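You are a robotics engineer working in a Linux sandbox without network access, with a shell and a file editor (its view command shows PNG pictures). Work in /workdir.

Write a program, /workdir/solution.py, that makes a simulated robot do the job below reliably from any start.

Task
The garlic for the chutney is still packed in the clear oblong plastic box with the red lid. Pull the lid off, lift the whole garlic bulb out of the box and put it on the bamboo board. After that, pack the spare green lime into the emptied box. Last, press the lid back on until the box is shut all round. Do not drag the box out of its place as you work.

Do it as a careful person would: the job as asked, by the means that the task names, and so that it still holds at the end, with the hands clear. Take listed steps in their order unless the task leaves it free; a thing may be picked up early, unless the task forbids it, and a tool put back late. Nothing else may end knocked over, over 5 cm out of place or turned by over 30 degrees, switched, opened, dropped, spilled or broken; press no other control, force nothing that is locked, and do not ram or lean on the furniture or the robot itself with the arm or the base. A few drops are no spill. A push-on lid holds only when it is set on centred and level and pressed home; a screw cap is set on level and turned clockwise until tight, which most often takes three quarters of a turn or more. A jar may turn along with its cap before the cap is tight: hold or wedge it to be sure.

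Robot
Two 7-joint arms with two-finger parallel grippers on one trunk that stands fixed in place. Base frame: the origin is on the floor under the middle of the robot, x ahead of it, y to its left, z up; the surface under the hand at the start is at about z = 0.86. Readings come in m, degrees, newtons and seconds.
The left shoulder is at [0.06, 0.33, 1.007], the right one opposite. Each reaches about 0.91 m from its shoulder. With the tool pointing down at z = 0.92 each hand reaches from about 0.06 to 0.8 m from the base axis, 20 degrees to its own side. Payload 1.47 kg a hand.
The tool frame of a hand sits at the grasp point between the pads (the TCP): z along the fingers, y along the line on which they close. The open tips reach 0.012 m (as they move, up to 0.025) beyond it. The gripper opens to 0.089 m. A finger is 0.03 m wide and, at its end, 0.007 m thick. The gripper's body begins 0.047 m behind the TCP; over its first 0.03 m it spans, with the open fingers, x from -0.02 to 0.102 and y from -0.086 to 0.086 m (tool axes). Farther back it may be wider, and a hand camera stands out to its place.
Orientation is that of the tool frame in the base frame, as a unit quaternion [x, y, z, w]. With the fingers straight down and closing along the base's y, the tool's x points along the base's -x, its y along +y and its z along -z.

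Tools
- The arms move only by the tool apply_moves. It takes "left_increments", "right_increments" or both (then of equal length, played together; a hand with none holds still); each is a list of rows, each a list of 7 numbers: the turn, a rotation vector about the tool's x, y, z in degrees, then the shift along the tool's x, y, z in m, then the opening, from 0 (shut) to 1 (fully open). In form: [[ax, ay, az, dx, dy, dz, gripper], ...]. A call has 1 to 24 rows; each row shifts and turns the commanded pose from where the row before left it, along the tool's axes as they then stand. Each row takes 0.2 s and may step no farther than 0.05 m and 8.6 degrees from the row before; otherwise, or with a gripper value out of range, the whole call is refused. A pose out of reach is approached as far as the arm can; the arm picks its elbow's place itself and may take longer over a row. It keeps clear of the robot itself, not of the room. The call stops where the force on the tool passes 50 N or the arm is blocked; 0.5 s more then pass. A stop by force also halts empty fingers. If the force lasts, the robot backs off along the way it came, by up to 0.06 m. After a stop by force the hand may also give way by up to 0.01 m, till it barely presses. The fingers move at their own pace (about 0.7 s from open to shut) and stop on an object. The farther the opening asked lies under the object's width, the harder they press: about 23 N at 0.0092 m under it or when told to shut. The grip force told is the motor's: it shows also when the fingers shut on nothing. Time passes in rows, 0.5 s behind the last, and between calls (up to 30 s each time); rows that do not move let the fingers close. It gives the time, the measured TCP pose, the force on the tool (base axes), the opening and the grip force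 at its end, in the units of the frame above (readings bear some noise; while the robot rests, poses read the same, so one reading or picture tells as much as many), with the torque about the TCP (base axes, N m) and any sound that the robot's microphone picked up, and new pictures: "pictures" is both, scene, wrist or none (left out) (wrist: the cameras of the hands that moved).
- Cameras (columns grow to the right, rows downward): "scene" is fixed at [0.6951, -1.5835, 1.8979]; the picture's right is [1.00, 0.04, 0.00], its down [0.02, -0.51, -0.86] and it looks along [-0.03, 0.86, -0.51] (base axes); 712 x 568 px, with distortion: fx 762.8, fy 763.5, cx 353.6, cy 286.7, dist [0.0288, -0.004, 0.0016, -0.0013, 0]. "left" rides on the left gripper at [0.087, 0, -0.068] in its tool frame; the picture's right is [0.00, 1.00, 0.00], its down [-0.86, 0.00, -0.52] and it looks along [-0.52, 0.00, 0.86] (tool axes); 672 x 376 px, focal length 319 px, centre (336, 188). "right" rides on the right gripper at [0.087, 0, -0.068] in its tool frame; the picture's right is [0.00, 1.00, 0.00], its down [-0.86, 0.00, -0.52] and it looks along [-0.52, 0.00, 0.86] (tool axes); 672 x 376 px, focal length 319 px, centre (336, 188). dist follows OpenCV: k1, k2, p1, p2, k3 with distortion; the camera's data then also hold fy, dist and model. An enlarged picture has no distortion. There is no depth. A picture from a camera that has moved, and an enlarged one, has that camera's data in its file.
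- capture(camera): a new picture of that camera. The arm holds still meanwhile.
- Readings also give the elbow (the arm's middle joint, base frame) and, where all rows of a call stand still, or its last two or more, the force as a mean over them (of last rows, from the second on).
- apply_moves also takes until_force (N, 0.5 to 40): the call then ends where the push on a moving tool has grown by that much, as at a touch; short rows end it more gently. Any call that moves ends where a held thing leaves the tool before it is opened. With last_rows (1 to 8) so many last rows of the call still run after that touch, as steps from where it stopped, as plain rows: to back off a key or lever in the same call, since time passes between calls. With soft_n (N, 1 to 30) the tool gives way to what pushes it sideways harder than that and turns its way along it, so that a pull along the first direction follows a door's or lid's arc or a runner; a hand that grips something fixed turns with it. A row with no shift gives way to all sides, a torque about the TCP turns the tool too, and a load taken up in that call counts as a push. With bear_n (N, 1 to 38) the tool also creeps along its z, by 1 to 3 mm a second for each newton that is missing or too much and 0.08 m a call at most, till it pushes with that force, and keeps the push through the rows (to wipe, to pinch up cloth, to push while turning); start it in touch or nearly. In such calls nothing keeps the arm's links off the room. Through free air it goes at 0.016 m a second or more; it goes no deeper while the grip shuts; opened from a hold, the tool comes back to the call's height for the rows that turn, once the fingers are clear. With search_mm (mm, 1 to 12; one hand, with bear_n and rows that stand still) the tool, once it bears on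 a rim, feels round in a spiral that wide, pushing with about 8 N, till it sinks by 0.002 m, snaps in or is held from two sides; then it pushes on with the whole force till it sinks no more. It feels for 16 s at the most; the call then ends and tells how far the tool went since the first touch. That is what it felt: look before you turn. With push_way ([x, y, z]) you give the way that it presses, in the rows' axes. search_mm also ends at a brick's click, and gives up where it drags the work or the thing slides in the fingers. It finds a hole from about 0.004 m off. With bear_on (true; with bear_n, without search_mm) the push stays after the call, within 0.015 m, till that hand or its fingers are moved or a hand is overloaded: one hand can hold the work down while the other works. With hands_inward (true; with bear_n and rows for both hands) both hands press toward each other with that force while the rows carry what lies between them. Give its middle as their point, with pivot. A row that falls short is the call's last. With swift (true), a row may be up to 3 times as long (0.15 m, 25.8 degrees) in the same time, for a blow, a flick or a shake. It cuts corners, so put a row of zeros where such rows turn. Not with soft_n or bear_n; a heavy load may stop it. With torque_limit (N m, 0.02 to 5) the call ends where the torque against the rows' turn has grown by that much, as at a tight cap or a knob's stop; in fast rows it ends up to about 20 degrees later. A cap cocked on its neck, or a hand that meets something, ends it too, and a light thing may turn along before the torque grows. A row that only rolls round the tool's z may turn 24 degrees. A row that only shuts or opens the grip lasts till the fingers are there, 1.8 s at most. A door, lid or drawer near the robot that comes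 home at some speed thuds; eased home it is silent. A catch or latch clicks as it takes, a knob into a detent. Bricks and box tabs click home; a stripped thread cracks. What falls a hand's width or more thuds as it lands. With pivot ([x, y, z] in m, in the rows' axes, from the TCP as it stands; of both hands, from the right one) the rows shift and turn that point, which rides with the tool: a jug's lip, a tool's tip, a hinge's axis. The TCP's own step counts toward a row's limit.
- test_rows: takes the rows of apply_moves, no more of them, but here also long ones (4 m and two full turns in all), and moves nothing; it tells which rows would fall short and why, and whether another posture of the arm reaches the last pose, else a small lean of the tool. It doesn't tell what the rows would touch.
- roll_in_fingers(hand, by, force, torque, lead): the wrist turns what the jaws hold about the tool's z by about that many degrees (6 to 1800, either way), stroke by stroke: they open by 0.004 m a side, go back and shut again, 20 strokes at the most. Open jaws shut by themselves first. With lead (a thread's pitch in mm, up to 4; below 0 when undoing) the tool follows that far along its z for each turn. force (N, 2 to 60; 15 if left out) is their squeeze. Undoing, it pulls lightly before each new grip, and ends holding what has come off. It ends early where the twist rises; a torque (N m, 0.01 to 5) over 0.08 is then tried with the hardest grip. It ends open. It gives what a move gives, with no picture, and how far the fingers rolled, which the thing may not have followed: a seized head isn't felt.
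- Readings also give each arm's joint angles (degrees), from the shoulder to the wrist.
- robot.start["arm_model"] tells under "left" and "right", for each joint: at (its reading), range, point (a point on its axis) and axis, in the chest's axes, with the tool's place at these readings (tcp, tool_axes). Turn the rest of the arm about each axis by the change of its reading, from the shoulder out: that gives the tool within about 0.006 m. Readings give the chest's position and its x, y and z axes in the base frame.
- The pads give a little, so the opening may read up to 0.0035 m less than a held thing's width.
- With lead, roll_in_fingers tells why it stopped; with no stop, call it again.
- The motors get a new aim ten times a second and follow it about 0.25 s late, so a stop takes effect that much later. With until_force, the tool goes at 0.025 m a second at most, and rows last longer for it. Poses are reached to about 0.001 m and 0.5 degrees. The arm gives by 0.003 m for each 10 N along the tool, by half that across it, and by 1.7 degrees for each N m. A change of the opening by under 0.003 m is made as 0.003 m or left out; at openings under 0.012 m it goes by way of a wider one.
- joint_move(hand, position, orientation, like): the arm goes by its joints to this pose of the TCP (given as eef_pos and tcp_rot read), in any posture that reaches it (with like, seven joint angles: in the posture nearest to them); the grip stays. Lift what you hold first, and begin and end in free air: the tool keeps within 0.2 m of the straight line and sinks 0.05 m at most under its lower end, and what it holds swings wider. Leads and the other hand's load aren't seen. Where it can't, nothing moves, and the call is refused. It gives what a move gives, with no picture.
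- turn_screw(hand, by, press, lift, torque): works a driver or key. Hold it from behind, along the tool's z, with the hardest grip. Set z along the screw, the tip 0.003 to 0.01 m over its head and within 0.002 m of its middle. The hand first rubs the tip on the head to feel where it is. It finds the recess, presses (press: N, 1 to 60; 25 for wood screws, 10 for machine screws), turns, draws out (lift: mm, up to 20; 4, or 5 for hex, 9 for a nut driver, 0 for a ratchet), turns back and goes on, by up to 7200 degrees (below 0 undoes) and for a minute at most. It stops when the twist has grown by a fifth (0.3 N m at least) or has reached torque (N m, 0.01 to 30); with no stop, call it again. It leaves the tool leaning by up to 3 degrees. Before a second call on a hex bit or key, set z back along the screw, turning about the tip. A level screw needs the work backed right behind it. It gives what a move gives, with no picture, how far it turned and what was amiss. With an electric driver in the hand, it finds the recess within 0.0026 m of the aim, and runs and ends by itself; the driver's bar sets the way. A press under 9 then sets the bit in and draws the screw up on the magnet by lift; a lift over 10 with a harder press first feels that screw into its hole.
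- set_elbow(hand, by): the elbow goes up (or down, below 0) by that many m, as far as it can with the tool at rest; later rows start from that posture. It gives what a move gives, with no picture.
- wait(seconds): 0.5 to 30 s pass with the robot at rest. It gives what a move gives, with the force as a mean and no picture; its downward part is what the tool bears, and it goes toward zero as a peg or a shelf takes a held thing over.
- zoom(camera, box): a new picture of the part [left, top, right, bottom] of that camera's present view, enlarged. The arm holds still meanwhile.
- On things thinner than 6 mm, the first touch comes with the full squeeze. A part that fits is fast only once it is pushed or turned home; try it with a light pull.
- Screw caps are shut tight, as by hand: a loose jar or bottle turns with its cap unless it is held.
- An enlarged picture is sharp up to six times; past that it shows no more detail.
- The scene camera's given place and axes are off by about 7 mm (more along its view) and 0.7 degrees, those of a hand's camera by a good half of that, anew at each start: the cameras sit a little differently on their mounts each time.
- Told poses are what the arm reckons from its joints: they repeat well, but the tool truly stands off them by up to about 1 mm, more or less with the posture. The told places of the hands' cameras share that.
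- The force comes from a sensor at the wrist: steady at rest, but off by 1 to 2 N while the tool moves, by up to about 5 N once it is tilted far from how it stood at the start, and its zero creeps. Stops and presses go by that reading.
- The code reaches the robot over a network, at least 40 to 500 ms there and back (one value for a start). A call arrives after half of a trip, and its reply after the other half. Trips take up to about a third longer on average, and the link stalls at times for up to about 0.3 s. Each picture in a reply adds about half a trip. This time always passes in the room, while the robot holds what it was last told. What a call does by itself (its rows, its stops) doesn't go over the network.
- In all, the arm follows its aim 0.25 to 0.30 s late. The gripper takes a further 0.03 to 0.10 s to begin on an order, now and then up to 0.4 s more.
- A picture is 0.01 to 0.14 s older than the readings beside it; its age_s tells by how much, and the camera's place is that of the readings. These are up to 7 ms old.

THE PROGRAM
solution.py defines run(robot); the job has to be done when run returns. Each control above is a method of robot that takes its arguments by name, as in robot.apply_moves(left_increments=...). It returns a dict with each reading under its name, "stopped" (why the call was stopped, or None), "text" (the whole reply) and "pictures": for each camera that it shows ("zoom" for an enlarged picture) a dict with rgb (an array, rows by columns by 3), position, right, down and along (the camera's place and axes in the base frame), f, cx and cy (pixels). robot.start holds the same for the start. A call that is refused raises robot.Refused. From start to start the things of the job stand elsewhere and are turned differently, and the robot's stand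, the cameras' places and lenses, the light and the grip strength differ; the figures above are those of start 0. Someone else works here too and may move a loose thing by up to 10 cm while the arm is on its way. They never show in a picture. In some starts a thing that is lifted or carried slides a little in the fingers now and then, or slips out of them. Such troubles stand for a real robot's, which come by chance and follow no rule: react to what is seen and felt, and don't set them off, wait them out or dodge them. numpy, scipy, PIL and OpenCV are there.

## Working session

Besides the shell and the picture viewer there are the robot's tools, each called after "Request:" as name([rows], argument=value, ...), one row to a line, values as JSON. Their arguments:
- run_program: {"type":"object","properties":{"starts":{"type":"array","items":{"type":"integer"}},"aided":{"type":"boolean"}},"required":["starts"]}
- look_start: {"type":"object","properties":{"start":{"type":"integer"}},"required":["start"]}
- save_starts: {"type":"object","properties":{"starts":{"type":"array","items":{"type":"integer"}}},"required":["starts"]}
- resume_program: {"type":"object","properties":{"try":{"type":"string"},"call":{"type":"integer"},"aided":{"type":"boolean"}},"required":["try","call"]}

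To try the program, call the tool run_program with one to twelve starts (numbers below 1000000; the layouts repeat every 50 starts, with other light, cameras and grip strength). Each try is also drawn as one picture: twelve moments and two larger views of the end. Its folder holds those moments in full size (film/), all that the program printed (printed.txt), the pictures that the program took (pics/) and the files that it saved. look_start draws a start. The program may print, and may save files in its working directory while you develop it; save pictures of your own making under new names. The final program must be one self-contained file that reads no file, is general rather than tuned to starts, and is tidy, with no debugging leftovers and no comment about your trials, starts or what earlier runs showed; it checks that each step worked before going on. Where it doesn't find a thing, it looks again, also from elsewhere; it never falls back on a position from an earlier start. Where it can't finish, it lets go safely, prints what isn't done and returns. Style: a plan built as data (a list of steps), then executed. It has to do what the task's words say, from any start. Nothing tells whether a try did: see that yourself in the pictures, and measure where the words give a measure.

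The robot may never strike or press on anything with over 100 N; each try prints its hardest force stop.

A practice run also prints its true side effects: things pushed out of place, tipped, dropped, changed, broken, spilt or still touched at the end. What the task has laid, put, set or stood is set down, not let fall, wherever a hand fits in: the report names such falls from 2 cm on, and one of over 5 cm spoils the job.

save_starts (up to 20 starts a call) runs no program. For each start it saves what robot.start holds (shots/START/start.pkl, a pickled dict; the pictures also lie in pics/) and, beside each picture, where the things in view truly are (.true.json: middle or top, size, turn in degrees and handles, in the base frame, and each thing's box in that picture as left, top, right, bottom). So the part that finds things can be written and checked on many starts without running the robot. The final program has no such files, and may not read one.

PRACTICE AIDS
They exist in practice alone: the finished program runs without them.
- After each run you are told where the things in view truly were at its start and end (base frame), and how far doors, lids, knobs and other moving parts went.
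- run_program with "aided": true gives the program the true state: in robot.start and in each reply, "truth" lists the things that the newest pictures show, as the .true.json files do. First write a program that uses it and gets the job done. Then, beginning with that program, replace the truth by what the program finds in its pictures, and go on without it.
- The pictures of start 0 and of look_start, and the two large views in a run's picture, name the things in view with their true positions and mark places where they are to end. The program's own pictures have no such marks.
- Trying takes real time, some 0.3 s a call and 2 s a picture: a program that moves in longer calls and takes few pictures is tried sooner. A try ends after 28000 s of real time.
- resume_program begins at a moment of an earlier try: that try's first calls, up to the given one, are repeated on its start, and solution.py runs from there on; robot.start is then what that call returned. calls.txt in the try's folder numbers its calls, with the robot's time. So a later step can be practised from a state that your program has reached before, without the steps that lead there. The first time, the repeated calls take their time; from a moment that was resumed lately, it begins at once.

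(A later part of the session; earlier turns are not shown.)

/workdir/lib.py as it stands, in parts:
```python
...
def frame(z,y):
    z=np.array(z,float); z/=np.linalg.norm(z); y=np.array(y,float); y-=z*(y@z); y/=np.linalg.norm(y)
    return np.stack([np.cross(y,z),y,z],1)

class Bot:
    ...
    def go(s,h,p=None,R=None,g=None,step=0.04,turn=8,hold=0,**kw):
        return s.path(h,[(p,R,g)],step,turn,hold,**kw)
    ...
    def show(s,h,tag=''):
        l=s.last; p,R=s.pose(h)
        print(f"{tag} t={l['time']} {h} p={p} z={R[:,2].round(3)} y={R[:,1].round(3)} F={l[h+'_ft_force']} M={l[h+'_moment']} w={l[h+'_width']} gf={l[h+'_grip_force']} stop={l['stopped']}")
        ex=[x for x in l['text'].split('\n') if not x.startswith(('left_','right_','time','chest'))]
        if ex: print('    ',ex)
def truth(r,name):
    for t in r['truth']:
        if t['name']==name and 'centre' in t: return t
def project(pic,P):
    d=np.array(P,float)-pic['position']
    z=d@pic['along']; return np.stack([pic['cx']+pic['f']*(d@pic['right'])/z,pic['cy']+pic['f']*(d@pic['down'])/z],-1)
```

```bash
cd /workdir; cat >> lib.py <<'E'
def quat(R): return [float(x) for x in Rot.from_matrix(R).as_quat()]
def jm(b,h,p,R,like=None):
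    kw={} if like is None else dict(like=[float(x) for x in like])
    b.last=b.r.joint_move(hand=h,position=[float(x) for x in p],orientation=quat(R),**kw); b.show(h,'jm'); print('   q',b.last[h+'_joint angles'],b.last[h+'_elbow'])
OUT=np.array([[1.,0,0],[0,-1,0],[0,0,-1]])
def tt(b,*names):
    for n in names:
        t=truth(b.last,n)
        if t: print('   T',n,t['centre'],t.get('yaw'),t.get('tilt'),t.get('foot_top_z'))
def zoomat(b,P,w=70):
    s=b.scene; u,v=project(s,P); r=b.r.zoom(camera='scene',box=[float(u-w),float(v-w*.8),float(u+w),float(v+w*.8)])
    if 'truth' in r:
        b.last['truth']=r['truth']; tt(b,'food box','lid','garlic bulb','lime')
E
sed -i "s/        s.n=0/        s.scene=robot.start['pictures'].get('scene') or robot.capture(camera='scene')['pictures']['scene']/; s/if not x.startswith(('left_','right_','time','chest'))/if not x.startswith(('left_','right_','time','chest','left joints','right joints','stopped in','stops so'))/; s/stop={l\['stopped'\]}/stop={str(l['stopped'])[:70]}/" lib.py
cat > e3.py <<'E'
def run(robot):
    b=Bot(robot)
    c=np.array(truth(robot.start,'lid')['centre']); c[2]=0
    t=np.radians(10)
    H=frame([np.cos(t),0,-np.sin(t)],[0,-1,0])
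    jm(b,'right',c+[-0.03,-0.16,1.05],OUT,[40,10,0,70,0,70,30])
    # calibrate tip length vs opening
    for g in (0.15,0.35,0.7,1.0):
        b.go('right',c+[-0.03,-0.16,0.895],OUT,g=g,hold=3)
        b.go('right',c+[-0.03,-0.16,0.865],OUT,step=0.002,until_force=2)
        b.go('right',c+[-0.03,-0.16,0.895],OUT)
    b.go('right',c+[-0.0,-0.16,1.05],OUT,g=0.35)
    jm(b,'left',c+[-0.14,0,1.0],H,[55,15,10,140,-105,70,155])
    b.go('left',c+[-0.12,0,0.895],H,pictures='both')
    b.go('left',c+[-0.05,0,0.885],H,step=0.01,until_force=4,pictures='both')
    zoomat(b,c+[-0.05,0,0.92],90)
    b.go('left',g=0,hold=3,pictures='both'); tt(b,'food box','lid')
    b.go('right',c+[-0.01,-0.044,0.97],OUT)
    b.go('right',c+[-0.01,-0.044,0.94],OUT,step=0.002,until_force=2,pictures='both')
    zoomat(b,c+[-0.03,0,0.93],70)
    b.go('right',g=0,hold=3,pictures='both'); tt(b,'food box','lid')
    zoomat(b,c+[-0.03,0,0.93],70)
    for i in range(8):
        b.last=robot.apply_moves(right_increments=[[0,0,0,0,0,-0.003,0],[0]*7]); b.show('right'); b.show('left')
    zoomat(b,c+[-0.03,0,0.93],70)
E
cat lib.py e3.py > solution.py
```

```text
(no output)
```

Request:
run_program(starts=[0], aided=true)

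```text
start 0: the program ran to its end; ended at 68 s after 33 calls; force stops 0; side effects: food box was pushed out of place; food box/cap is still touched; picture: runs/005_start0/film.png
truly, at the start (base frame, m): food box middle [0.53, -0.02, 0.89], turned 0.0 degrees; garlic bulb middle [0.529, -0.021, 0.89], turned -90.0 degrees; bamboo board middle [0.813, -0.165, 0.869], turned -94.0 degrees; lime middle [0.454, 0.244, 0.884]; food box top [0.53, -0.02, 0.864], turned 0.0 degrees; lid middle [0.53, -0.02, 0.919], turned 0.0 degrees; garlic clove middle [0.682, 0.192, 0.87], turned -142.0 degrees
truly, at the end (base frame, m): food box middle [0.532, -0.021, 0.908], turned 1.0 degrees; garlic bulb middle [0.529, -0.022, 0.907], turned -89.0 degrees; bamboo board middle [0.813, -0.165, 0.869], turned -94.0 degrees; lime middle [0.454, 0.244, 0.884]; food box top [0.537, -0.021, 0.882], turned 1.0 degrees; lid middle [0.527, -0.02, 0.937], turned 1.0 degrees; garlic clove middle [0.682, 0.192, 0.87], turned -142.0 degrees; garlic clove middle [0.714, 0.173, 0.87], turned -90.0 degrees; tempering pan middle [0.762, -0.219, 0.917], turned -90.0 degrees; flowered dish middle [0.824, -0.197, 0.892], turned -90.0 degrees; small steel plate middle [0.71, 0.205, 0.868], turned -90.0 degrees; garlic clove middle [0.688, 0.229, 0.87], turned 126.0 degrees; steel spoon middle [0.827, -0.251, 0.93], turned -84.0 degrees; garlic clove middle [0.74, 0.199, 0.87], turned 2.0 degrees; garlic clove middle [0.725, 0.23, 0.87], turned 94.0 degrees; stone mortar middle [0.87, 0.2, 0.896], turned -90.0 degrees
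truly, parts that move: left counter cupboard door turns from 0 (shut) to 94 (open) degrees: 0 at the start, 0 to 0 on the way, 0 at the end; top left counter drawer slides from 0 (shut) to 705 (open) mm: 0 at the start, 0 to 0 on the way, 0 at the end
-0.01, 0.27, 0.1] w=0.0497 gf=23.3 stop=None
 t=58.6 right p=[ 0.5192 -0.0636  0.9521] z=[ 0.006 -0.004 -1.   ] y=[ 0.002 -1.     0.004] F=[-0.1, 1.0, -6.1] M=[0.01, -0.23, -0.03] w=0.012 gf=22.9 stop=None
 t=58.6 left p=[ 0.4364 -0.0211  0.8933] z=[ 0.986 -0.002 -0.165] y=[-0.001 -1.     0.007] F=[-4.8, -1.6, 7.6] M=[-0.18, 0.18, 0.02] w=0.0497 gf=23.2 stop=None
 t=60.2 right p=[ 0.5189 -0.0633  0.9551] z=[ 0.004 -0.002 -1.   ] y=[ 0.002 -1.     0.002] F=[-1.7, 0.8, -7.0] M=[0.06, -0.18, 0.0] w=0.012 gf=22.9 stop=None
 t=60.2 left p=[ 0.4365 -0.021   0.8934] z=[ 0.986 -0.001 -0.166] y=[ 0.001 -1.     0.008] F=[-4.6, -2.0, 7.6] M=[-0.2, 0.22, 0.13] w=0.0497 gf=22.6 stop=None
 t=61.6 right p=[ 0.518  -0.0634  0.9596] z=[-0.004  0.002 -1.   ] y=[ 0.004 -1.    -0.002] F=[-3.6, 0.8, -4.4] M=[0.19, 0.07, 0.08] w=0.012 gf=23.1 stop=None
 t=61.6 left p=[ 0.4368 -0.0212  0.8929] z=[ 0.985  0.001 -0.173] y=[ 0.002 -1.     0.007] F=[-3.9, -2.5, 6.9] M=[-0.18, 0.43, 0.06] w=0.0497 gf=22.9 stop=None
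 t=63.0 right p=[ 0.5174 -0.0631  0.9617] z=[-0.006 -0.002 -1.   ] y=[ 0.004 -1.     0.002] F=[-5.3, 1.2, -5.4] M=[0.01, 0.12, 0.03] w=0.012 gf=22.7 stop=None
 t=63.0 left p=[ 0.4367 -0.0211  0.8929] z=[ 0.985  0.001 -0.173] y=[ 0.002 -1.     0.007] F=[-3.7, -2.4, 6.9] M=[-0.12, 0.44, 0.16] w=0.0497 gf=22.5 stop=None
 t=64.5 right p=[ 0.5168 -0.0628  0.9644] z=[-0.008 -0.002 -1.   ] y=[ 0.006 -1.     0.002] F=[-6.2, 1.1, -6.1] M=[0.02, 0.21, 0.05] w=0.012 gf=22.9 stop=None
 t=64.5 left p=[ 0.4367 -0.0211  0.893 ] z=[ 0.985  0.001 -0.173] y=[ 0.002 -1.     0.007] F=[-3.9, -2.2, 7.2] M=[-0.18, 0.41, 0.15] w=0.0497 gf=23.2 stop=None
 t=66.0 right p=[ 0.5158 -0.0624  0.9669] z=[-0.01  -0.002 -1.   ] y=[ 0.006 -1.     0.002] F=[-6.3, 0.8, -5.9] M=[0.09, 0.2, 0.07] w=0.012 gf=23.1 stop=None
 t=66.0 left p=[ 0.4367 -0.0211  0.893 ] z=[ 0.985  0.001 -0.173] y=[ 0.002 -1.     0.007] F=[-3.8, -2.5, 6.8] M=[-0.21, 0.41, 0.18] w=0.0497 gf=23.0 stop=None
 t=67.4 right p=[ 0.5151 -0.0623  0.9692] z=[-0.014 -0.002 -1.   ] y=[ 0.008 -1.     0.002] F=[-8.1, 1.2, -6.4] M=[0.12, 0.24, 0.07] w=0.012 gf=22.9 stop=None
 t=67.4 left p=[ 0.4368 -0.0212  0.893 ] z=[ 0.985 -0.    -0.173] y=[ 0.    -1.     0.006] F=[-3.4, -2.5, 7.0] M=[-0.12, 0.46, 0.11] w=0.0497 gf=23.1 stop=None
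   T food box [0.532, -0.021, 0.908] 1.0 11 [0.862, 0.954]
   T lid [0.527, -0.02, 0.937] 1.0 11 [0.911, 0.962]
   T garlic bulb [0.53, -0.021, 0.907] -90.0 11 [0.876, 0.939]
   T lime [0.454, 0.244, 0.884] None None None
```

```bash
cd /workdir; head -48 runs/005_start0/printed.txt | cut -c1-230; ls runs/005_start0/pics | grep png; cat runs/005_start0/calls.txt | tr '\n' ';'
```

```text
jm t=4.2 right p=[ 0.5003 -0.18    1.05  ] z=[-0.002 -0.002 -1.   ] y=[-0.002 -1.     0.002] F=[0.1, -0.2, -0.1] M=[0.02, 0.02, 0.0] w=0.0888 gf=0.0 stop=None
   q [28.3, -2.7, -9.3, 106.2, -0.5, 76.6, 19.3] [0.097, -0.3188, 1.302]
 t=6.6 right p=[ 0.4998 -0.1794  0.8945] z=[ 0.004  0.004 -1.   ] y=[ 0.    -1.    -0.004] F=[0.2, -0.3, 0.1] M=[0.04, 0.03, -0.01] w=0.0129 gf=0.0 stop=None
 t=9.0 right p=[ 0.5001 -0.1797  0.8849] z=[ 0.002  0.002 -1.   ] y=[ 0.    -1.    -0.002] F=[0.1, -0.3, 1.3] M=[0.03, 0.04, -0.01] w=0.0129 gf=0.0 stop=stopped in row 7 (right hand): the force on the tool changed by as muc
 t=10.2 right p=[ 0.5006 -0.1797  0.8957] z=[-0.002 -0.004 -1.   ] y=[ 0.    -1.     0.004] F=[0.1, -0.3, 0.1] M=[0.06, 0.02, -0.02] w=0.0129 gf=0.0 stop=None
 t=12.0 right p=[ 0.4992 -0.1803  0.8944] z=[-0.004  0.004 -1.   ] y=[-0.    -1.    -0.004] F=[0.2, -0.1, 0.3] M=[0.01, 0.04, -0.01] w=0.0308 gf=0.0 stop=None
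 t=14.3 right p=[ 0.4996 -0.1803  0.8848] z=[-0.004  0.004 -1.   ] y=[-0.    -1.    -0.004] F=[0.1, 0.1, 0.7] M=[-0.02, -0.03, 0.0] w=0.0308 gf=0.0 stop=stopped in row 7 (right hand): the force on the tool changed by as muc
 t=15.4 right p=[ 0.5    -0.1801  0.895 ] z=[ 0.008 -0.006 -1.   ] y=[-0.    -1.     0.006] F=[0.4, -0.6, 0.3] M=[0.07, 0.07, 0.0] w=0.0308 gf=0.0 stop=None
 t=17.2 right p=[ 0.5004 -0.1802  0.8951] z=[-0.004  0.004 -1.   ] y=[-0.    -1.    -0.004] F=[0.1, 0.2, 0.4] M=[-0.03, 0.03, -0.01] w=0.0621 gf=0.0 stop=None
 t=20.2 right p=[ 0.5004 -0.1802  0.8807] z=[-0.004  0.002 -1.   ] y=[-0.    -1.    -0.002] F=[0.1, -0.1, 0.8] M=[-0.04, 0.04, -0.01] w=0.0621 gf=0.6 stop=stopped in row 10 (right hand): the force on the tool changed by as mu
 t=21.5 right p=[ 0.4991 -0.1796  0.8946] z=[ 0.004  0.004 -1.   ] y=[ 0.    -1.    -0.004] F=[-0.1, -0.2, 0.3] M=[0.03, -0.01, -0.02] w=0.0621 gf=0.2 stop=None
 t=23.4 right p=[ 0.5011 -0.1799  0.8952] z=[-0.002 -0.006 -1.   ] y=[ 0.    -1.     0.006] F=[0.2, 0.1, 0.0] M=[-0.02, 0.03, -0.01] w=0.0888 gf=0.1 stop=None
 t=27.2 right p=[ 0.499  -0.1798  0.8724] z=[-0.002 -0.006 -1.   ] y=[ 0.    -1.     0.006] F=[0.2, -0.6, 0.6] M=[0.08, 0.01, -0.02] w=0.0888 gf=0.7 stop=stopped in row 14 (right hand): the force on the tool changed by as mu
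 t=28.5 right p=[ 0.4995 -0.1808  0.8942] z=[ 0.006  0.004 -1.   ] y=[ 0.    -1.    -0.004] F=[-0.3, -0.4, 0.0] M=[0.04, -0.03, -0.01] w=0.0888 gf=0.0 stop=None
 t=30.4 right p=[ 0.531  -0.1795  1.0498] z=[-0.002 -0.002 -1.   ] y=[ 0.002 -1.     0.002] F=[0.0, 0.0, 0.0] M=[0.0, 0.01, -0.01] w=0.0304 gf=0.0 stop=None
jm t=37.0 left p=[ 0.3904 -0.02    0.9997] z=[ 0.984  0.    -0.176] y=[-0.    -1.    -0.003] F=[-4.0, -0.7, 3.1] M=[0.03, 0.37, 0.11] w=0.0888 gf=0.0 stop=None
   q [64.9, -4.5, 6.9, 142.9, -96.5, 70.1, 137.9] [0.066, 0.3011, 1.303]
 t=38.8 left p=[ 0.4099 -0.02    0.8952] z=[ 0.985  0.003 -0.17 ] y=[ 0.003 -1.    -0.   ] F=[-4.3, -0.9, 3.0] M=[0.03, 0.34, 0.14] w=0.0888 gf=0.1 stop=None
 t=41.8 left p=[ 0.4365 -0.0203  0.8911] z=[ 0.985  0.002 -0.17 ] y=[ 0.001 -1.    -0.002] F=[-4.4, -1.2, 2.7] M=[0.03, 0.29, 0.17] w=0.0888 gf=0.0 stop=stopped in row 4 (left hand): the force on the tool changed by as much
   T food box [0.53, -0.02, 0.89] 0.0 0 [0.86, 0.921]
   T lid [0.53, -0.02, 0.919] 0.0 0 [0.911, 0.928]
   T garlic bulb [0.529, -0.021, 0.89] -90.0 3 [0.862, 0.918]
   T lime [0.454, 0.244, 0.884] None None None
 t=45.2 left p=[ 0.4364 -0.0204  0.891 ] z=[ 0.985  0.    -0.173] y=[ 0. -1.  0.] F=[-4.0, -1.1, 2.9] M=[0.03, 0.34, 0.17] w=0.0497 gf=22.7 stop=None
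   T food box [0.53, -0.02, 0.89] 0.0 0 [0.86, 0.921]
   T lid [0.53, -0.02, 0.919] 0.0 0 [0.911, 0.928]
 t=47.5 right p=[ 0.521  -0.0643  0.9702] z=[ 0.    -0.004 -1.   ] y=[ 0.    -1.     0.004] F=[0.4, -0.4, 0.2] M=[0.05, 0.06, 0.01] w=0.0308 gf=0.0 stop=None
 t=51.2 right p=[ 0.5196 -0.0637  0.9488] z=[-0.002 -0.002 -1.   ] y=[ 0.002 -1.     0.002] F=[-0.4, -0.3, 1.2] M=[0.01, 0.0, -0.01] w=0.0304 gf=0.1 stop=stopped in row 14 (right hand): the force on the tool changed by as mu
   T food box [0.53, -0.02, 0.89] 0.0 0 [0.86, 0.921]
   T lid [0.53, -0.02, 0.919] 0.0 0 [0.911, 0.928]
   T garlic bulb [0.53, -0.021, 0.89] -90.0 3 [0.862, 0.918]
   T lime [0.454, 0.244, 0.884] None None None
 t=54.7 right p=[ 0.5196 -0.0634  0.9491] z=[ 0.    -0.002 -1.   ] y=[ 0.002 -1.     0.002] F=[-0.4, 0.7, 1.4] M=[0.12, -0.02, -0.03] w=0.012 gf=23.1 stop=None
   T food box [0.53, -0.021, 0.89] 0.0 0 [0.86, 0.921]
   T lid [0.53, -0.021, 0.919] 0.0 0 [0.911, 0.928]
   T food box [0.53, -0.021, 0.89] 0.0 0 [0.86, 0.921]
   T lid [0.53, -0.021, 0.919] 0.0 0 [0.911, 0.928]
   T garlic bulb [0.53, -0.022, 0.89] -90.0 3 [0.862, 0.918]
   T lime [0.454, 0.244, 0.884] None None None
 t=57.2 right p=[ 0.5191 -0.0639  0.9502] z=[ 0.002 -0.004 -1.   ] y=[-0.    -1.     0.004] F=[0.9, 1.1, -2.8] M=[0.03, -0.02, -0.07] w=0.012 gf=23.2 stop=None
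 t=57.2 left p=[ 0.4363 -0.0208  0.8918] z=[ 0.986 -0.002 -0.168] y=[-0.001 -1.     0.002] F=[-4.3, -2.4, 4.4] M=[-0.01, 0.27, 0.1] w=0.0497 gf=23.3 stop=None
 t=58.6 right p=[ 0.5192 -0.0636  0.9521] z=[ 0.006 -0.004 -1.   ] y=[ 0.002 -1.     0.004] F=[-0.1, 1.0, -6.1] M=[0.01, -0.23, -0.03] w=0.012 gf=22.9 stop=None
 t=58.6 left p=[ 0.4364 -0.0211  0.8933] z=[ 0.986 -0.002 -0.165] y=[-0.001 -1.     0.007] F=[-4.8, -1.6, 7.6] M=[-0.18, 0.18, 0.02] w=0.0497 gf=23.2 stop=None
 t=60.2 right p=[ 0.5189 -0.0633  0.9551] z=[ 0.004 -0.002 -1.   ] y=[ 0.002 -1.     0.002] F=[-1.7, 0.8, -7.0] M=[0.06, -0.18, 0.0] w=0.012 gf=22.9 stop=None
 t=60.2 left p=[ 0.4365 -0.021   0.8934] z=[ 0.986 -0.001 -0.166] y=[ 0.001 -1.     0.008] F=[-4.6, -2.0, 7.6] M=[-0.2, 0.22, 0.13] w=0.0497 gf=22.6 stop=None
 t=61.6 right p=[ 0.518  -0.0634  0.9596] z=[-0.004  0.002 -1.   ] y=[ 0.004 -1.    -0.002] F=[-3.6, 0.8, -4.4] M=[0.19, 0.07, 0.08] w=0.012 gf=23.1 stop=None
 t=61.6 left p=[ 0.4368 -0.0212  0.8929] z=[ 0.985  0.001 -0.173] y=[ 0.002 -1.     0.007] F=[-3.9, -2.5, 6.9] M=[-0.18, 0.43, 0.06] w=0.0497 gf=22.9 stop=None
 t=63.0 right p=[ 0.5174 -0.0631  0.9617] z=[-0.006 -0.002 -1.   ] y=[ 0.004 -1.     0.002] F=[-5.3, 1.2, -5.4] M=[0.01, 0.12, 0.03] w=0.012 gf=22.7 stop=None
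000_left.png
000_right.png
000_scene.png
022_left.png
022_scene.png
023_left.png
023_scene.png
024_zoom.png
025_left.png
025_scene.png
027_right.png
027_scene.png
028_zoom.png
029_right.png
029_scene.png
030_zoom.png
041_zoom.png
1 4.2 s joint_move;2 6.6 s apply_moves;3 9.0 s apply_moves;4 10.2 s apply_moves;5 12.0 s apply_moves;6 14.3 s apply_moves;7 15.4 s apply_moves;8 17.2 s apply_moves;9 20.2 s apply_moves;10 21.5 s apply_moves;11 23.4 s apply_moves;12 27.2 s apply_moves;13 28.5 s apply_moves;14 30.4 s apply_moves;15 37.0 s joint_move;16 38.8 s apply_moves;17 41.8 s apply_moves;18 42.8 s zoom;19 45.2 s apply_moves;20 47.5 s apply_moves;21 51.2 s apply_moves;22 52.2 s zoom;23 54.7 s apply_moves;24 55.6 s zoom;25 57.2 s apply_moves;26 58.6 s apply_moves;27 60.2 s apply_moves;28 61.6 s apply_moves;29 63.0 s apply_moves;30 64.5 s apply_moves;31 66.0 s apply_moves;32 67.4 s apply_moves;33 67.8 s zoom;
```

View /workdir/runs/005_start0/film.png

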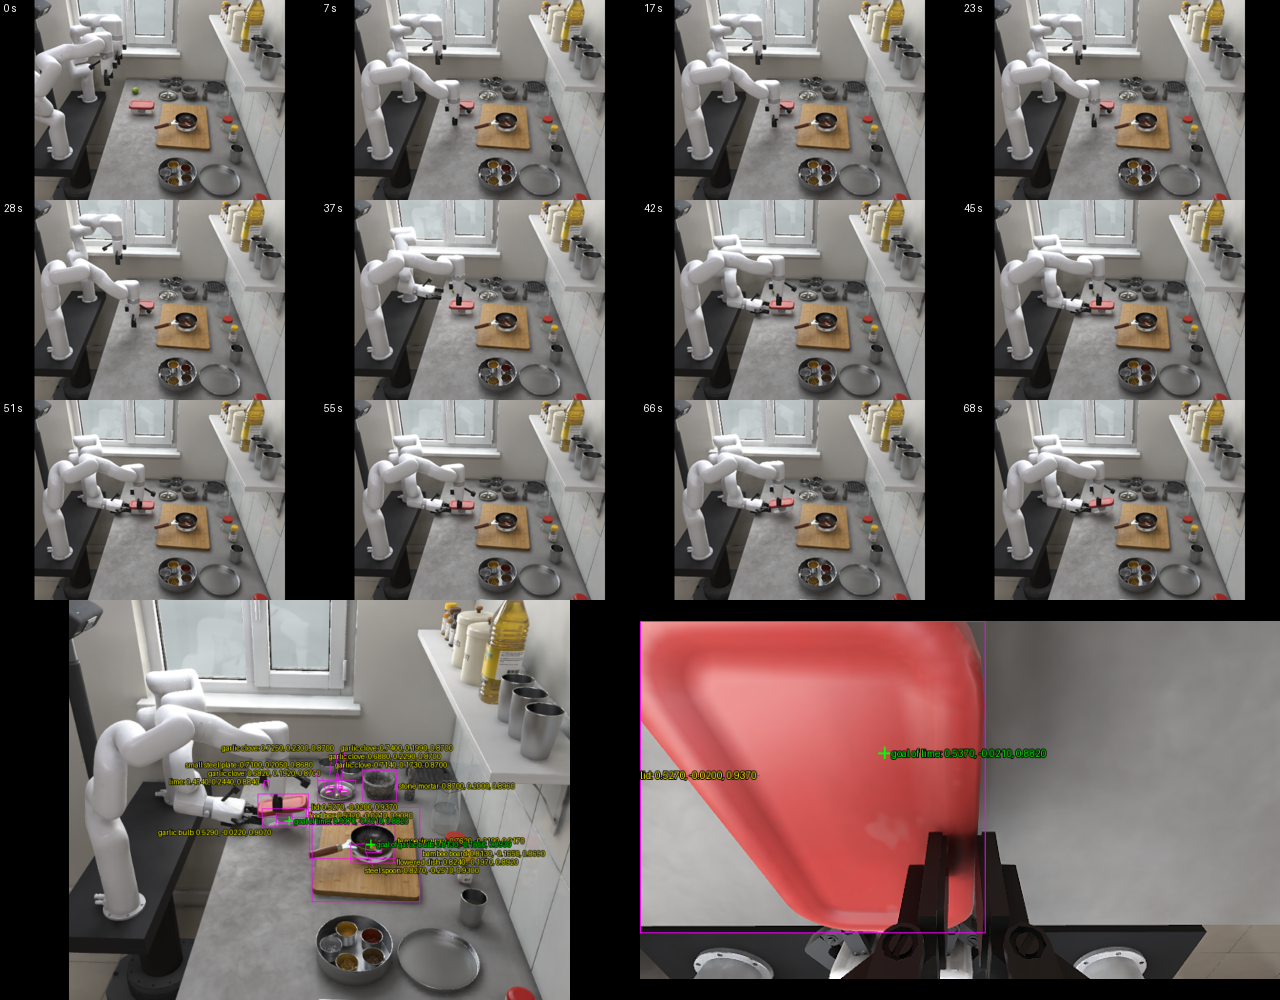

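View /workdir/runs/005_start0/pics/024_zoom.png

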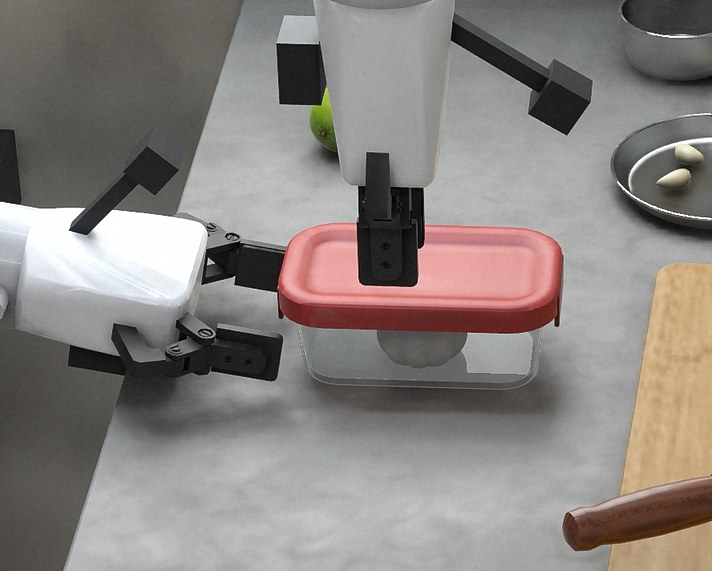

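View /workdir/runs/005_start0/pics/023_left.png

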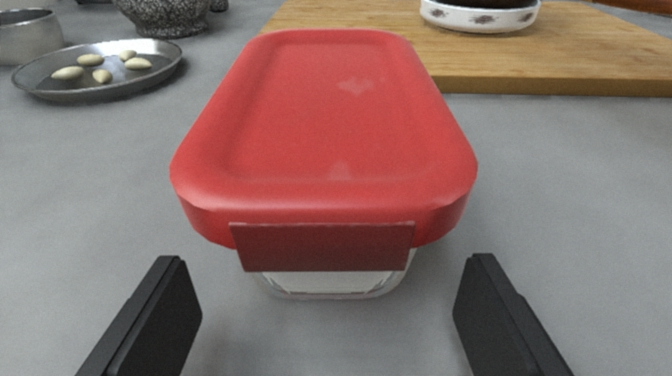

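View /workdir/runs/005_start0/pics/030_zoom.png

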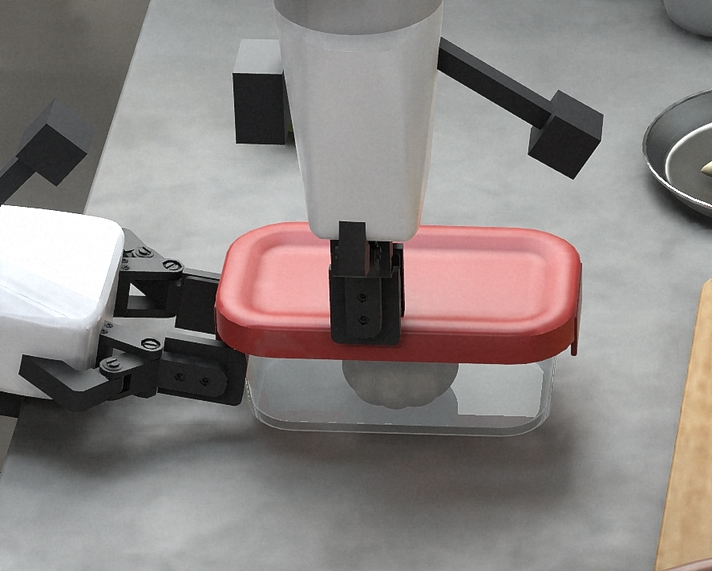

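```bash
cd /workdir; cat > e4.py <<'E'
def run(robot):
    b=Bot(robot)
    c=np.array(truth(robot.start,'lid')['centre']); c[2]=0
    t=np.radians(22)
    H=frame([np.cos(t),0,-np.sin(t)],[0,-1,0])
    b.g['right']=0.35
    jm(b,'right',c+[0.0,-0.16,1.05],OUT,[40,10,0,70,0,70,30])
    jm(b,'left',c+[-0.14,0,1.0],H,[55,15,10,140,-105,70,155])
    b.go('left',c+[-0.115,0,0.89],H)
    b.go('left',c+[-0.058,0,0.8855],H,step=0.01,until_force=4,pictures='wrist')
    zoomat(b,c+[-0.05,0,0.92],70)
    b.go('left',g=0,hold=3); tt(b,'food box','lid')
    b.go('right',c+[-0.035,-0.044,0.965],OUT)
    b.go('right',c+[-0.035,-0.044,0.94],OUT,step=0.002,until_force=2)
    b.go('right',g=0,hold=3,pictures='wrist'); tt(b,'food box','lid')
    zoomat(b,c+[-0.03,0,0.93],70)
    for i in range(8):
        b.last=robot.apply_moves(right_increments=[[0,0,0,0,0,-0.003,0],[0]*7]); b.show('right'); b.show('left')
        if i in(3,5): zoomat(b,c+[-0.03,0,0.93],70)
    zoomat(b,c+[-0.03,0,0.93],70)
E
cat lib.py e4.py > solution.py
```

```text
(no output)
```

Request:
run_program(starts=[0], aided=true)

```text
start 0: the program ran to its end; ended at 41 s after 21 calls; force stops 0; side effects: food box is still touched; food box/cap is still touched; picture: runs/006_start0/film.png
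truly, at the start (base frame, m): food box middle [0.53, -0.02, 0.89], turned 0.0 degrees; garlic bulb middle [0.529, -0.021, 0.89], turned -90.0 degrees; bamboo board middle [0.813, -0.165, 0.869], turned -94.0 degrees; lime middle [0.454, 0.244, 0.884]; food box top [0.53, -0.02, 0.864], turned 0.0 degrees; lid middle [0.53, -0.02, 0.919], turned 0.0 degrees; garlic clove middle [0.682, 0.192, 0.87], turned -142.0 degrees
truly, at the end (base frame, m): food box middle [0.53, -0.02, 0.89], turned 0.0 degrees; garlic bulb middle [0.53, -0.021, 0.89], turned -90.0 degrees; bamboo board middle [0.813, -0.165, 0.869], turned -94.0 degrees; food box top [0.53, -0.02, 0.864], turned 0.0 degrees; lid middle [0.53, -0.021, 0.943], turned 0.0 degrees; garlic clove middle [0.682, 0.192, 0.87], turned -142.0 degrees; garlic clove middle [0.714, 0.173, 0.87], turned -90.0 degrees; small steel plate middle [0.71, 0.205, 0.868], turned -90.0 degrees; garlic clove middle [0.688, 0.229, 0.87], turned 126.0 degrees; garlic clove middle [0.74, 0.199, 0.87], turned 2.0 degrees; tempering pan middle [0.762, -0.219, 0.917], turned -90.0 degrees; garlic clove middle [0.725, 0.23, 0.87], turned 94.0 degrees; flowered dish middle [0.824, -0.197, 0.892], turned -90.0 degrees; steel spoon middle [0.827, -0.251, 0.93], turned -84.0 degrees
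truly, parts that move: top left counter drawer slides from 0 (shut) to 705 (open) mm: 0 at the start, 0 to 0 on the way, 0 at the end
0.    -1.   ] y=[-0.002 -1.     0.   ] F=[-0.1, 0.9, -0.3] M=[-0.01, 0.0, -0.02] w=0.012 gf=22.5 stop=None
 t=31.6 left p=[ 0.4717 -0.0201  0.886 ] z=[ 0.926 -0.002 -0.377] y=[-0.004 -1.    -0.005] F=[-4.0, -1.6, 2.3] M=[0.04, 0.11, 0.05] w=0.0784 gf=22.8 stop=None
 t=33.0 right p=[ 0.4956 -0.064   0.9607] z=[-0.002  0.    -1.   ] y=[-0.002 -1.     0.   ] F=[0.4, -0.2, -0.4] M=[0.01, 0.07, -0.01] w=0.012 gf=22.7 stop=None
 t=33.0 left p=[ 0.4719 -0.0197  0.886 ] z=[ 0.926  0.001 -0.377] y=[-0.001 -1.    -0.006] F=[-3.7, -0.7, 2.4] M=[0.05, 0.13, 0.11] w=0.0784 gf=22.9 stop=None
   T food box [0.53, -0.02, 0.89] 0.0 0 [0.86, 0.921]
   T lid [0.53, -0.021, 0.931] 0.0 0 [0.922, 0.94]
   T garlic bulb [0.53, -0.021, 0.89] -90.0 3 [0.862, 0.918]
   T lime [0.454, 0.244, 0.884] None None None
 t=35.4 right p=[ 0.4952 -0.0641  0.9636] z=[-0.002  0.    -1.   ] y=[-0.002 -1.     0.   ] F=[0.2, -0.2, -0.1] M=[0.0, 0.04, 0.0] w=0.012 gf=22.6 stop=None
 t=35.4 left p=[ 0.4718 -0.0199  0.886 ] z=[ 0.926  0.001 -0.377] y=[-0.001 -1.    -0.006] F=[-3.6, -0.5, 2.4] M=[0.04, 0.13, 0.12] w=0.0784 gf=22.8 stop=None
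 t=36.8 right p=[ 0.4954 -0.064   0.9663] z=[-0.002  0.    -1.   ] y=[-0.002 -1.     0.   ] F=[0.4, -0.3, -0.2] M=[0.02, 0.07, -0.01] w=0.012 gf=22.2 stop=None
 t=36.8 left p=[ 0.4718 -0.0199  0.886 ] z=[ 0.926  0.001 -0.377] y=[-0.001 -1.    -0.006] F=[-3.6, -0.3, 2.3] M=[0.03, 0.12, 0.07] w=0.0784 gf=23.2 stop=None
   T food box [0.53, -0.02, 0.89] 0.0 0 [0.86, 0.921]
   T lid [0.53, -0.021, 0.937] 0.0 0 [0.928, 0.946]
   T garlic bulb [0.53, -0.021, 0.89] -90.0 3 [0.862, 0.918]
   T lime [0.454, 0.244, 0.884] None None None
 t=38.8 right p=[ 0.4952 -0.0641  0.9693] z=[-0.002  0.    -1.   ] y=[-0.002 -1.     0.   ] F=[0.2, -0.4, -0.1] M=[0.03, 0.06, -0.01] w=0.012 gf=23.0 stop=None
 t=38.8 left p=[ 0.4718 -0.02    0.886 ] z=[ 0.926 -0.002 -0.377] y=[-0.004 -1.    -0.005] F=[-3.5, -0.5, 2.5] M=[0.04, 0.15, 0.09] w=0.0784 gf=22.9 stop=None
 t=40.4 right p=[ 0.4952 -0.0643  0.9725] z=[-0.002  0.    -1.   ] y=[-0.002 -1.     0.   ] F=[-0.2, -0.1, -0.3] M=[-0.01, 0.0, -0.01] w=0.012 gf=22.9 stop=None
 t=40.4 left p=[ 0.4718 -0.02    0.886 ] z=[ 0.926 -0.002 -0.377] y=[-0.004 -1.    -0.005] F=[-3.6, -0.5, 2.4] M=[0.03, 0.14, 0.09] w=0.0784 gf=22.8 stop=None
   T food box [0.53, -0.02, 0.89] 0.0 0 [0.86, 0.921]
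   T lid [0.53, -0.021, 0.943] 0.0 0 [0.934, 0.951]
   T garlic bulb [0.53, -0.021, 0.89] -90.0 3 [0.862, 0.918]
   T lime [0.454, 0.244, 0.884] None None None
```

```bash
cd /workdir; d=$(ls -d runs/* | tail -1); echo $d; cut -c1-230 $d/printed.txt; ls $d/pics | grep png; cat $d/calls.txt | tr '\n' ';'
```

```text
runs/006_start0
jm t=4.1 right p=[ 0.5298 -0.18    1.0504] z=[ 0.     0.002 -1.   ] y=[ 0.    -1.    -0.002] F=[0.1, 0.0, 0.1] M=[-0.01, 0.01, 0.01] w=0.0888 gf=0.0 stop=None
   q [31.2, 2.7, -13.9, 100.1, 0.8, 77.3, 17.1] [0.122, -0.3068, 1.297]
jm t=10.6 left p=[ 0.3895 -0.0202  0.9996] z=[ 0.926  0.002 -0.377] y=[ 0.001 -1.    -0.002] F=[-3.5, -0.5, 2.1] M=[0.03, 0.11, 0.07] w=0.0888 gf=0.0 stop=None
   q [60.2, -9.2, 7.2, 140.9, -86.2, 58.2, 126.3] [0.0561, 0.3229, 1.305]
 t=12.3 left p=[ 0.4157 -0.02    0.8902] z=[ 0.929 -0.003 -0.371] y=[-0.002 -1.     0.003] F=[-3.4, -0.6, 2.2] M=[0.03, 0.13, 0.1] w=0.0888 gf=0.0 stop=None
 t=15.8 left p=[ 0.4718 -0.0201  0.886 ] z=[ 0.926 -0.002 -0.377] y=[-0.004 -1.    -0.005] F=[-3.6, -0.6, 2.4] M=[0.04, 0.14, 0.08] w=0.0888 gf=0.1 stop=None
   T food box [0.53, -0.02, 0.89] 0.0 0 [0.86, 0.921]
   T lid [0.53, -0.02, 0.919] 0.0 0 [0.911, 0.928]
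   T garlic bulb [0.529, -0.021, 0.89] -90.0 3 [0.862, 0.918]
   T lime [0.454, 0.244, 0.884] None None None
 t=18.9 left p=[ 0.4717 -0.02    0.886 ] z=[ 0.926 -0.002 -0.377] y=[-0.004 -1.    -0.005] F=[-3.5, -0.6, 2.6] M=[0.04, 0.17, 0.08] w=0.0784 gf=22.5 stop=None
   T food box [0.53, -0.02, 0.89] 0.0 0 [0.86, 0.921]
   T lid [0.53, -0.02, 0.919] 0.0 0 [0.911, 0.928]
 t=20.9 right p=[ 0.4952 -0.0636  0.964 ] z=[-0.002 -0.    -1.   ] y=[ 0. -1.  0.] F=[0.1, 0.0, 0.5] M=[0.01, 0.03, -0.01] w=0.0308 gf=0.0 stop=None
 t=24.1 right p=[ 0.4958 -0.0641  0.9485] z=[-0.002  0.    -1.   ] y=[-0.002 -1.     0.   ] F=[0.3, -0.2, 0.8] M=[0.03, 0.05, 0.0] w=0.0308 gf=0.1 stop=stopped in row 11 (right hand): the force on the tool changed by as mu
 t=26.2 right p=[ 0.4957 -0.0636  0.9489] z=[-0.002  0.002 -1.   ] y=[-0.002 -1.    -0.002] F=[-0.5, 1.7, 1.1] M=[0.1, -0.01, 0.0] w=0.012 gf=22.8 stop=None
   T food box [0.53, -0.021, 0.89] 0.0 0 [0.86, 0.921]
   T lid [0.53, -0.021, 0.919] 0.0 0 [0.911, 0.928]
   T food box [0.53, -0.021, 0.89] 0.0 0 [0.86, 0.921]
   T lid [0.53, -0.021, 0.919] 0.0 0 [0.911, 0.928]
   T garlic bulb [0.53, -0.022, 0.89] -90.0 3 [0.862, 0.918]
   T lime [0.454, 0.244, 0.884] None None None
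 t=28.7 right p=[ 0.4955 -0.0642  0.9508] z=[-0.002  0.    -1.   ] y=[-0.002 -1.     0.   ] F=[0.0, 1.5, -0.5] M=[0.06, -0.01, 0.01] w=0.012 gf=22.7 stop=None
     ['heard: pop']
 t=28.7 left p=[ 0.4717 -0.0205  0.8861] z=[ 0.926 -0.003 -0.377] y=[-0.006 -1.    -0.006] F=[-3.9, -2.9, 2.8] M=[0.08, 0.16, 0.0] w=0.0784 gf=22.4 stop=None
     ['heard: pop']
 t=30.2 right p=[ 0.4954 -0.0638  0.954 ] z=[-0.002  0.    -1.   ] y=[-0.002 -1.     0.   ] F=[0.0, 1.1, -0.8] M=[-0.01, -0.01, 0.0] w=0.012 gf=22.6 stop=None
 t=30.2 left p=[ 0.4717 -0.0201  0.8861] z=[ 0.926 -0.    -0.377] y=[-0.003 -1.    -0.007] F=[-3.9, -1.7, 2.6] M=[0.06, 0.13, -0.01] w=0.0784 gf=23.0 stop=None
 t=31.6 right p=[ 0.4954 -0.0638  0.9576] z=[-0.002  0.    -1.   ] y=[-0.002 -1.     0.   ] F=[-0.1, 0.9, -0.3] M=[-0.01, 0.0, -0.02] w=0.012 gf=22.5 stop=None
 t=31.6 left p=[ 0.4717 -0.0201  0.886 ] z=[ 0.926 -0.002 -0.377] y=[-0.004 -1.    -0.005] F=[-4.0, -1.6, 2.3] M=[0.04, 0.11, 0.05] w=0.0784 gf=22.8 stop=None
 t=33.0 right p=[ 0.4956 -0.064   0.9607] z=[-0.002  0.    -1.   ] y=[-0.002 -1.     0.   ] F=[0.4, -0.2, -0.4] M=[0.01, 0.07, -0.01] w=0.012 gf=22.7 stop=None
 t=33.0 left p=[ 0.4719 -0.0197  0.886 ] z=[ 0.926  0.001 -0.377] y=[-0.001 -1.    -0.006] F=[-3.7, -0.7, 2.4] M=[0.05, 0.13, 0.11] w=0.0784 gf=22.9 stop=None
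   T food box [0.53, -0.02, 0.89] 0.0 0 [0.86, 0.921]
   T lid [0.53, -0.021, 0.931] 0.0 0 [0.922, 0.94]
   T garlic bulb [0.53, -0.021, 0.89] -90.0 3 [0.862, 0.918]
   T lime [0.454, 0.244, 0.884] None None None
 t=35.4 right p=[ 0.4952 -0.0641  0.9636] z=[-0.002  0.    -1.   ] y=[-0.002 -1.     0.   ] F=[0.2, -0.2, -0.1] M=[0.0, 0.04, 0.0] w=0.012 gf=22.6 stop=None
 t=35.4 left p=[ 0.4718 -0.0199  0.886 ] z=[ 0.926  0.001 -0.377] y=[-0.001 -1.    -0.006] F=[-3.6, -0.5, 2.4] M=[0.04, 0.13, 0.12] w=0.0784 gf=22.8 stop=None
 t=36.8 right p=[ 0.4954 -0.064   0.9663] z=[-0.002  0.    -1.   ] y=[-0.002 -1.     0.   ] F=[0.4, -0.3, -0.2] M=[0.02, 0.07, -0.01] w=0.012 gf=22.2 stop=None
 t=36.8 left p=[ 0.4718 -0.0199  0.886 ] z=[ 0.926  0.001 -0.377] y=[-0.001 -1.    -0.006] F=[-3.6, -0.3, 2.3] M=[0.03, 0.12, 0.07] w=0.0784 gf=23.2 stop=None
   T food box [0.53, -0.02, 0.89] 0.0 0 [0.86, 0.921]
   T lid [0.53, -0.021, 0.937] 0.0 0 [0.928, 0.946]
   T garlic bulb [0.53, -0.021, 0.89] -90.0 3 [0.862, 0.918]
   T lime [0.454, 0.244, 0.884] None None None
 t=38.8 right p=[ 0.4952 -0.0641  0.9693] z=[-0.002  0.    -1.   ] y=[-0.002 -1.     0.   ] F=[0.2, -0.4, -0.1] M=[0.03, 0.06, -0.01] w=0.012 gf=23.0 stop=None
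 t=38.8 left p=[ 0.4718 -0.02    0.886 ] z=[ 0.926 -0.002 -0.377] y=[-0.004 -1.    -0.005] F=[-3.5, -0.5, 2.5] M=[0.04, 0.15, 0.09] w=0.0784 gf=22.9 stop=None
 t=40.4 right p=[ 0.4952 -0.0643  0.9725] z=[-0.002  0.    -1.   ] y=[-0.002 -1.     0.   ] F=[-0.2, -0.1, -0.3] M=[-0.01, 0.0, -0.01] w=0.012 gf=22.9 stop=None
 t=40.4 left p=[ 0.4718 -0.02    0.886 ] z=[ 0.926 -0.002 -0.377] y=[-0.004 -1.    -0.005] F=[-3.6, -0.5, 2.4] M=[0.03, 0.14, 0.09] w=0.0784 gf=22.8 stop=None
   T food box [0.53, -0.02, 0.89] 0.0 0 [0.86, 0.921]
   T lid [0.53, -0.021, 0.943] 0.0 0 [0.934, 0.951]
   T garlic bulb [0.53, -0.021, 0.89] -90.0 3 [0.862, 0.918]
   T lime [0.454, 0.244, 0.884] None None None
000_left.png
000_right.png
000_scene.png
005_left.png
007_zoom.png
012_right.png
014_zoom.png
020_zoom.png
024_zoom.png
027_zoom.png
1 4.1 s joint_move;2 10.6 s joint_move;3 12.3 s apply_moves;4 15.8 s apply_moves;5 16.4 s zoom;6 18.9 s apply_moves;7 20.9 s apply_moves;8 24.1 s apply_moves;9 26.2 s apply_moves;10 26.9 s zoom;11 28.7 s apply_moves;12 30.2 s apply_moves;13 31.6 s apply_moves;14 33.0 s apply_moves;15 33.5 s zoom;16 35.4 s apply_moves;17 36.8 s apply_moves;18 37.2 s zoom;19 38.8 s apply_moves;20 40.4 s apply_moves;21 40.9 s zoom;
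```

```bash
cd /workdir; cat > e5.py <<'E'
def run(robot):
    b=Bot(robot); b.g={'left':0,'right':0}
    c=np.array([0.53,-0.02,0])
    t=np.radians(22)
    H=frame([np.cos(t),0,-np.sin(t)],[0,-1,0])
    p0=np.array([0.4957,-0.0636,0.9489])
    b.go('right',p0+[0,0,0.05],OUT)
    b.go('right',p0+[-0.03,-0.17,0.05],OUT,pictures='both'); tt(b,'lid')
    robot.capture(camera='left')
    b.go('left',g=1,hold=3)
    b.go('left',c+[-0.115,0,0.89],H,step=0.02,pictures='wrist')
    b.go('left',c+[-0.14,0,1.0],H,pictures='wrist')
    jm(b,'left',c+[0.0,0,1.03],OUT,[45,10,0,90,0,80,40])
    robot.capture(camera='left')
    b.go('left',c+[-0.06,0,1.0],OUT,pictures='wrist')
    b.go('left',c+[-0.087,0,1.05],OUT,pictures='wrist')
    b.go('left',c+[0.0,0.25,1.08],OUT,pictures='wrist')
    b.go('right',p0+[0,0,0.05],OUT,pictures='both'); tt(b,'lid','food box')
    b.go('right',p0+[0,0,0.016],OUT)
    b.go('right',p0+[0,0,-0.004],OUT,step=0.002,until_force=3)
    zoomat(b,c+[-0.0,0,0.92],60)
    for i in range(3):
        b.last=robot.apply_moves(right_increments=[[0,0,0,0,0,0.0015,0],[0]*7]); b.show('right')
        zoomat(b,c+[-0.0,0,0.92],60)
    b.go('right',g=0.35,hold=2)
    b.go('right',p0+[0,0,0.03],OUT)
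    zoomat(b,c+[-0.0,0,0.92],60)
    b.go('right',c+[0,0,0.965],OUT,g=0,hold=1)
    b.go('right',c+[0,0,0.93],OUT,step=0.002,until_force=10)
    zoomat(b,c+[-0.0,0,0.92],60)
    b.go('right',c+[0,0,0.93],OUT,step=0.002,until_force=10)
    b.go('right',c+[0,0,0.93],OUT,step=0.002,until_force=10)
    zoomat(b,c+[-0.0,0,0.92],60)
    b.go('right',c+[0,0,1.0],OUT)
    zoomat(b,c+[-0.0,0,0.92],60)
E
cat lib.py e5.py > solution.py
```

```text
(no output)
```

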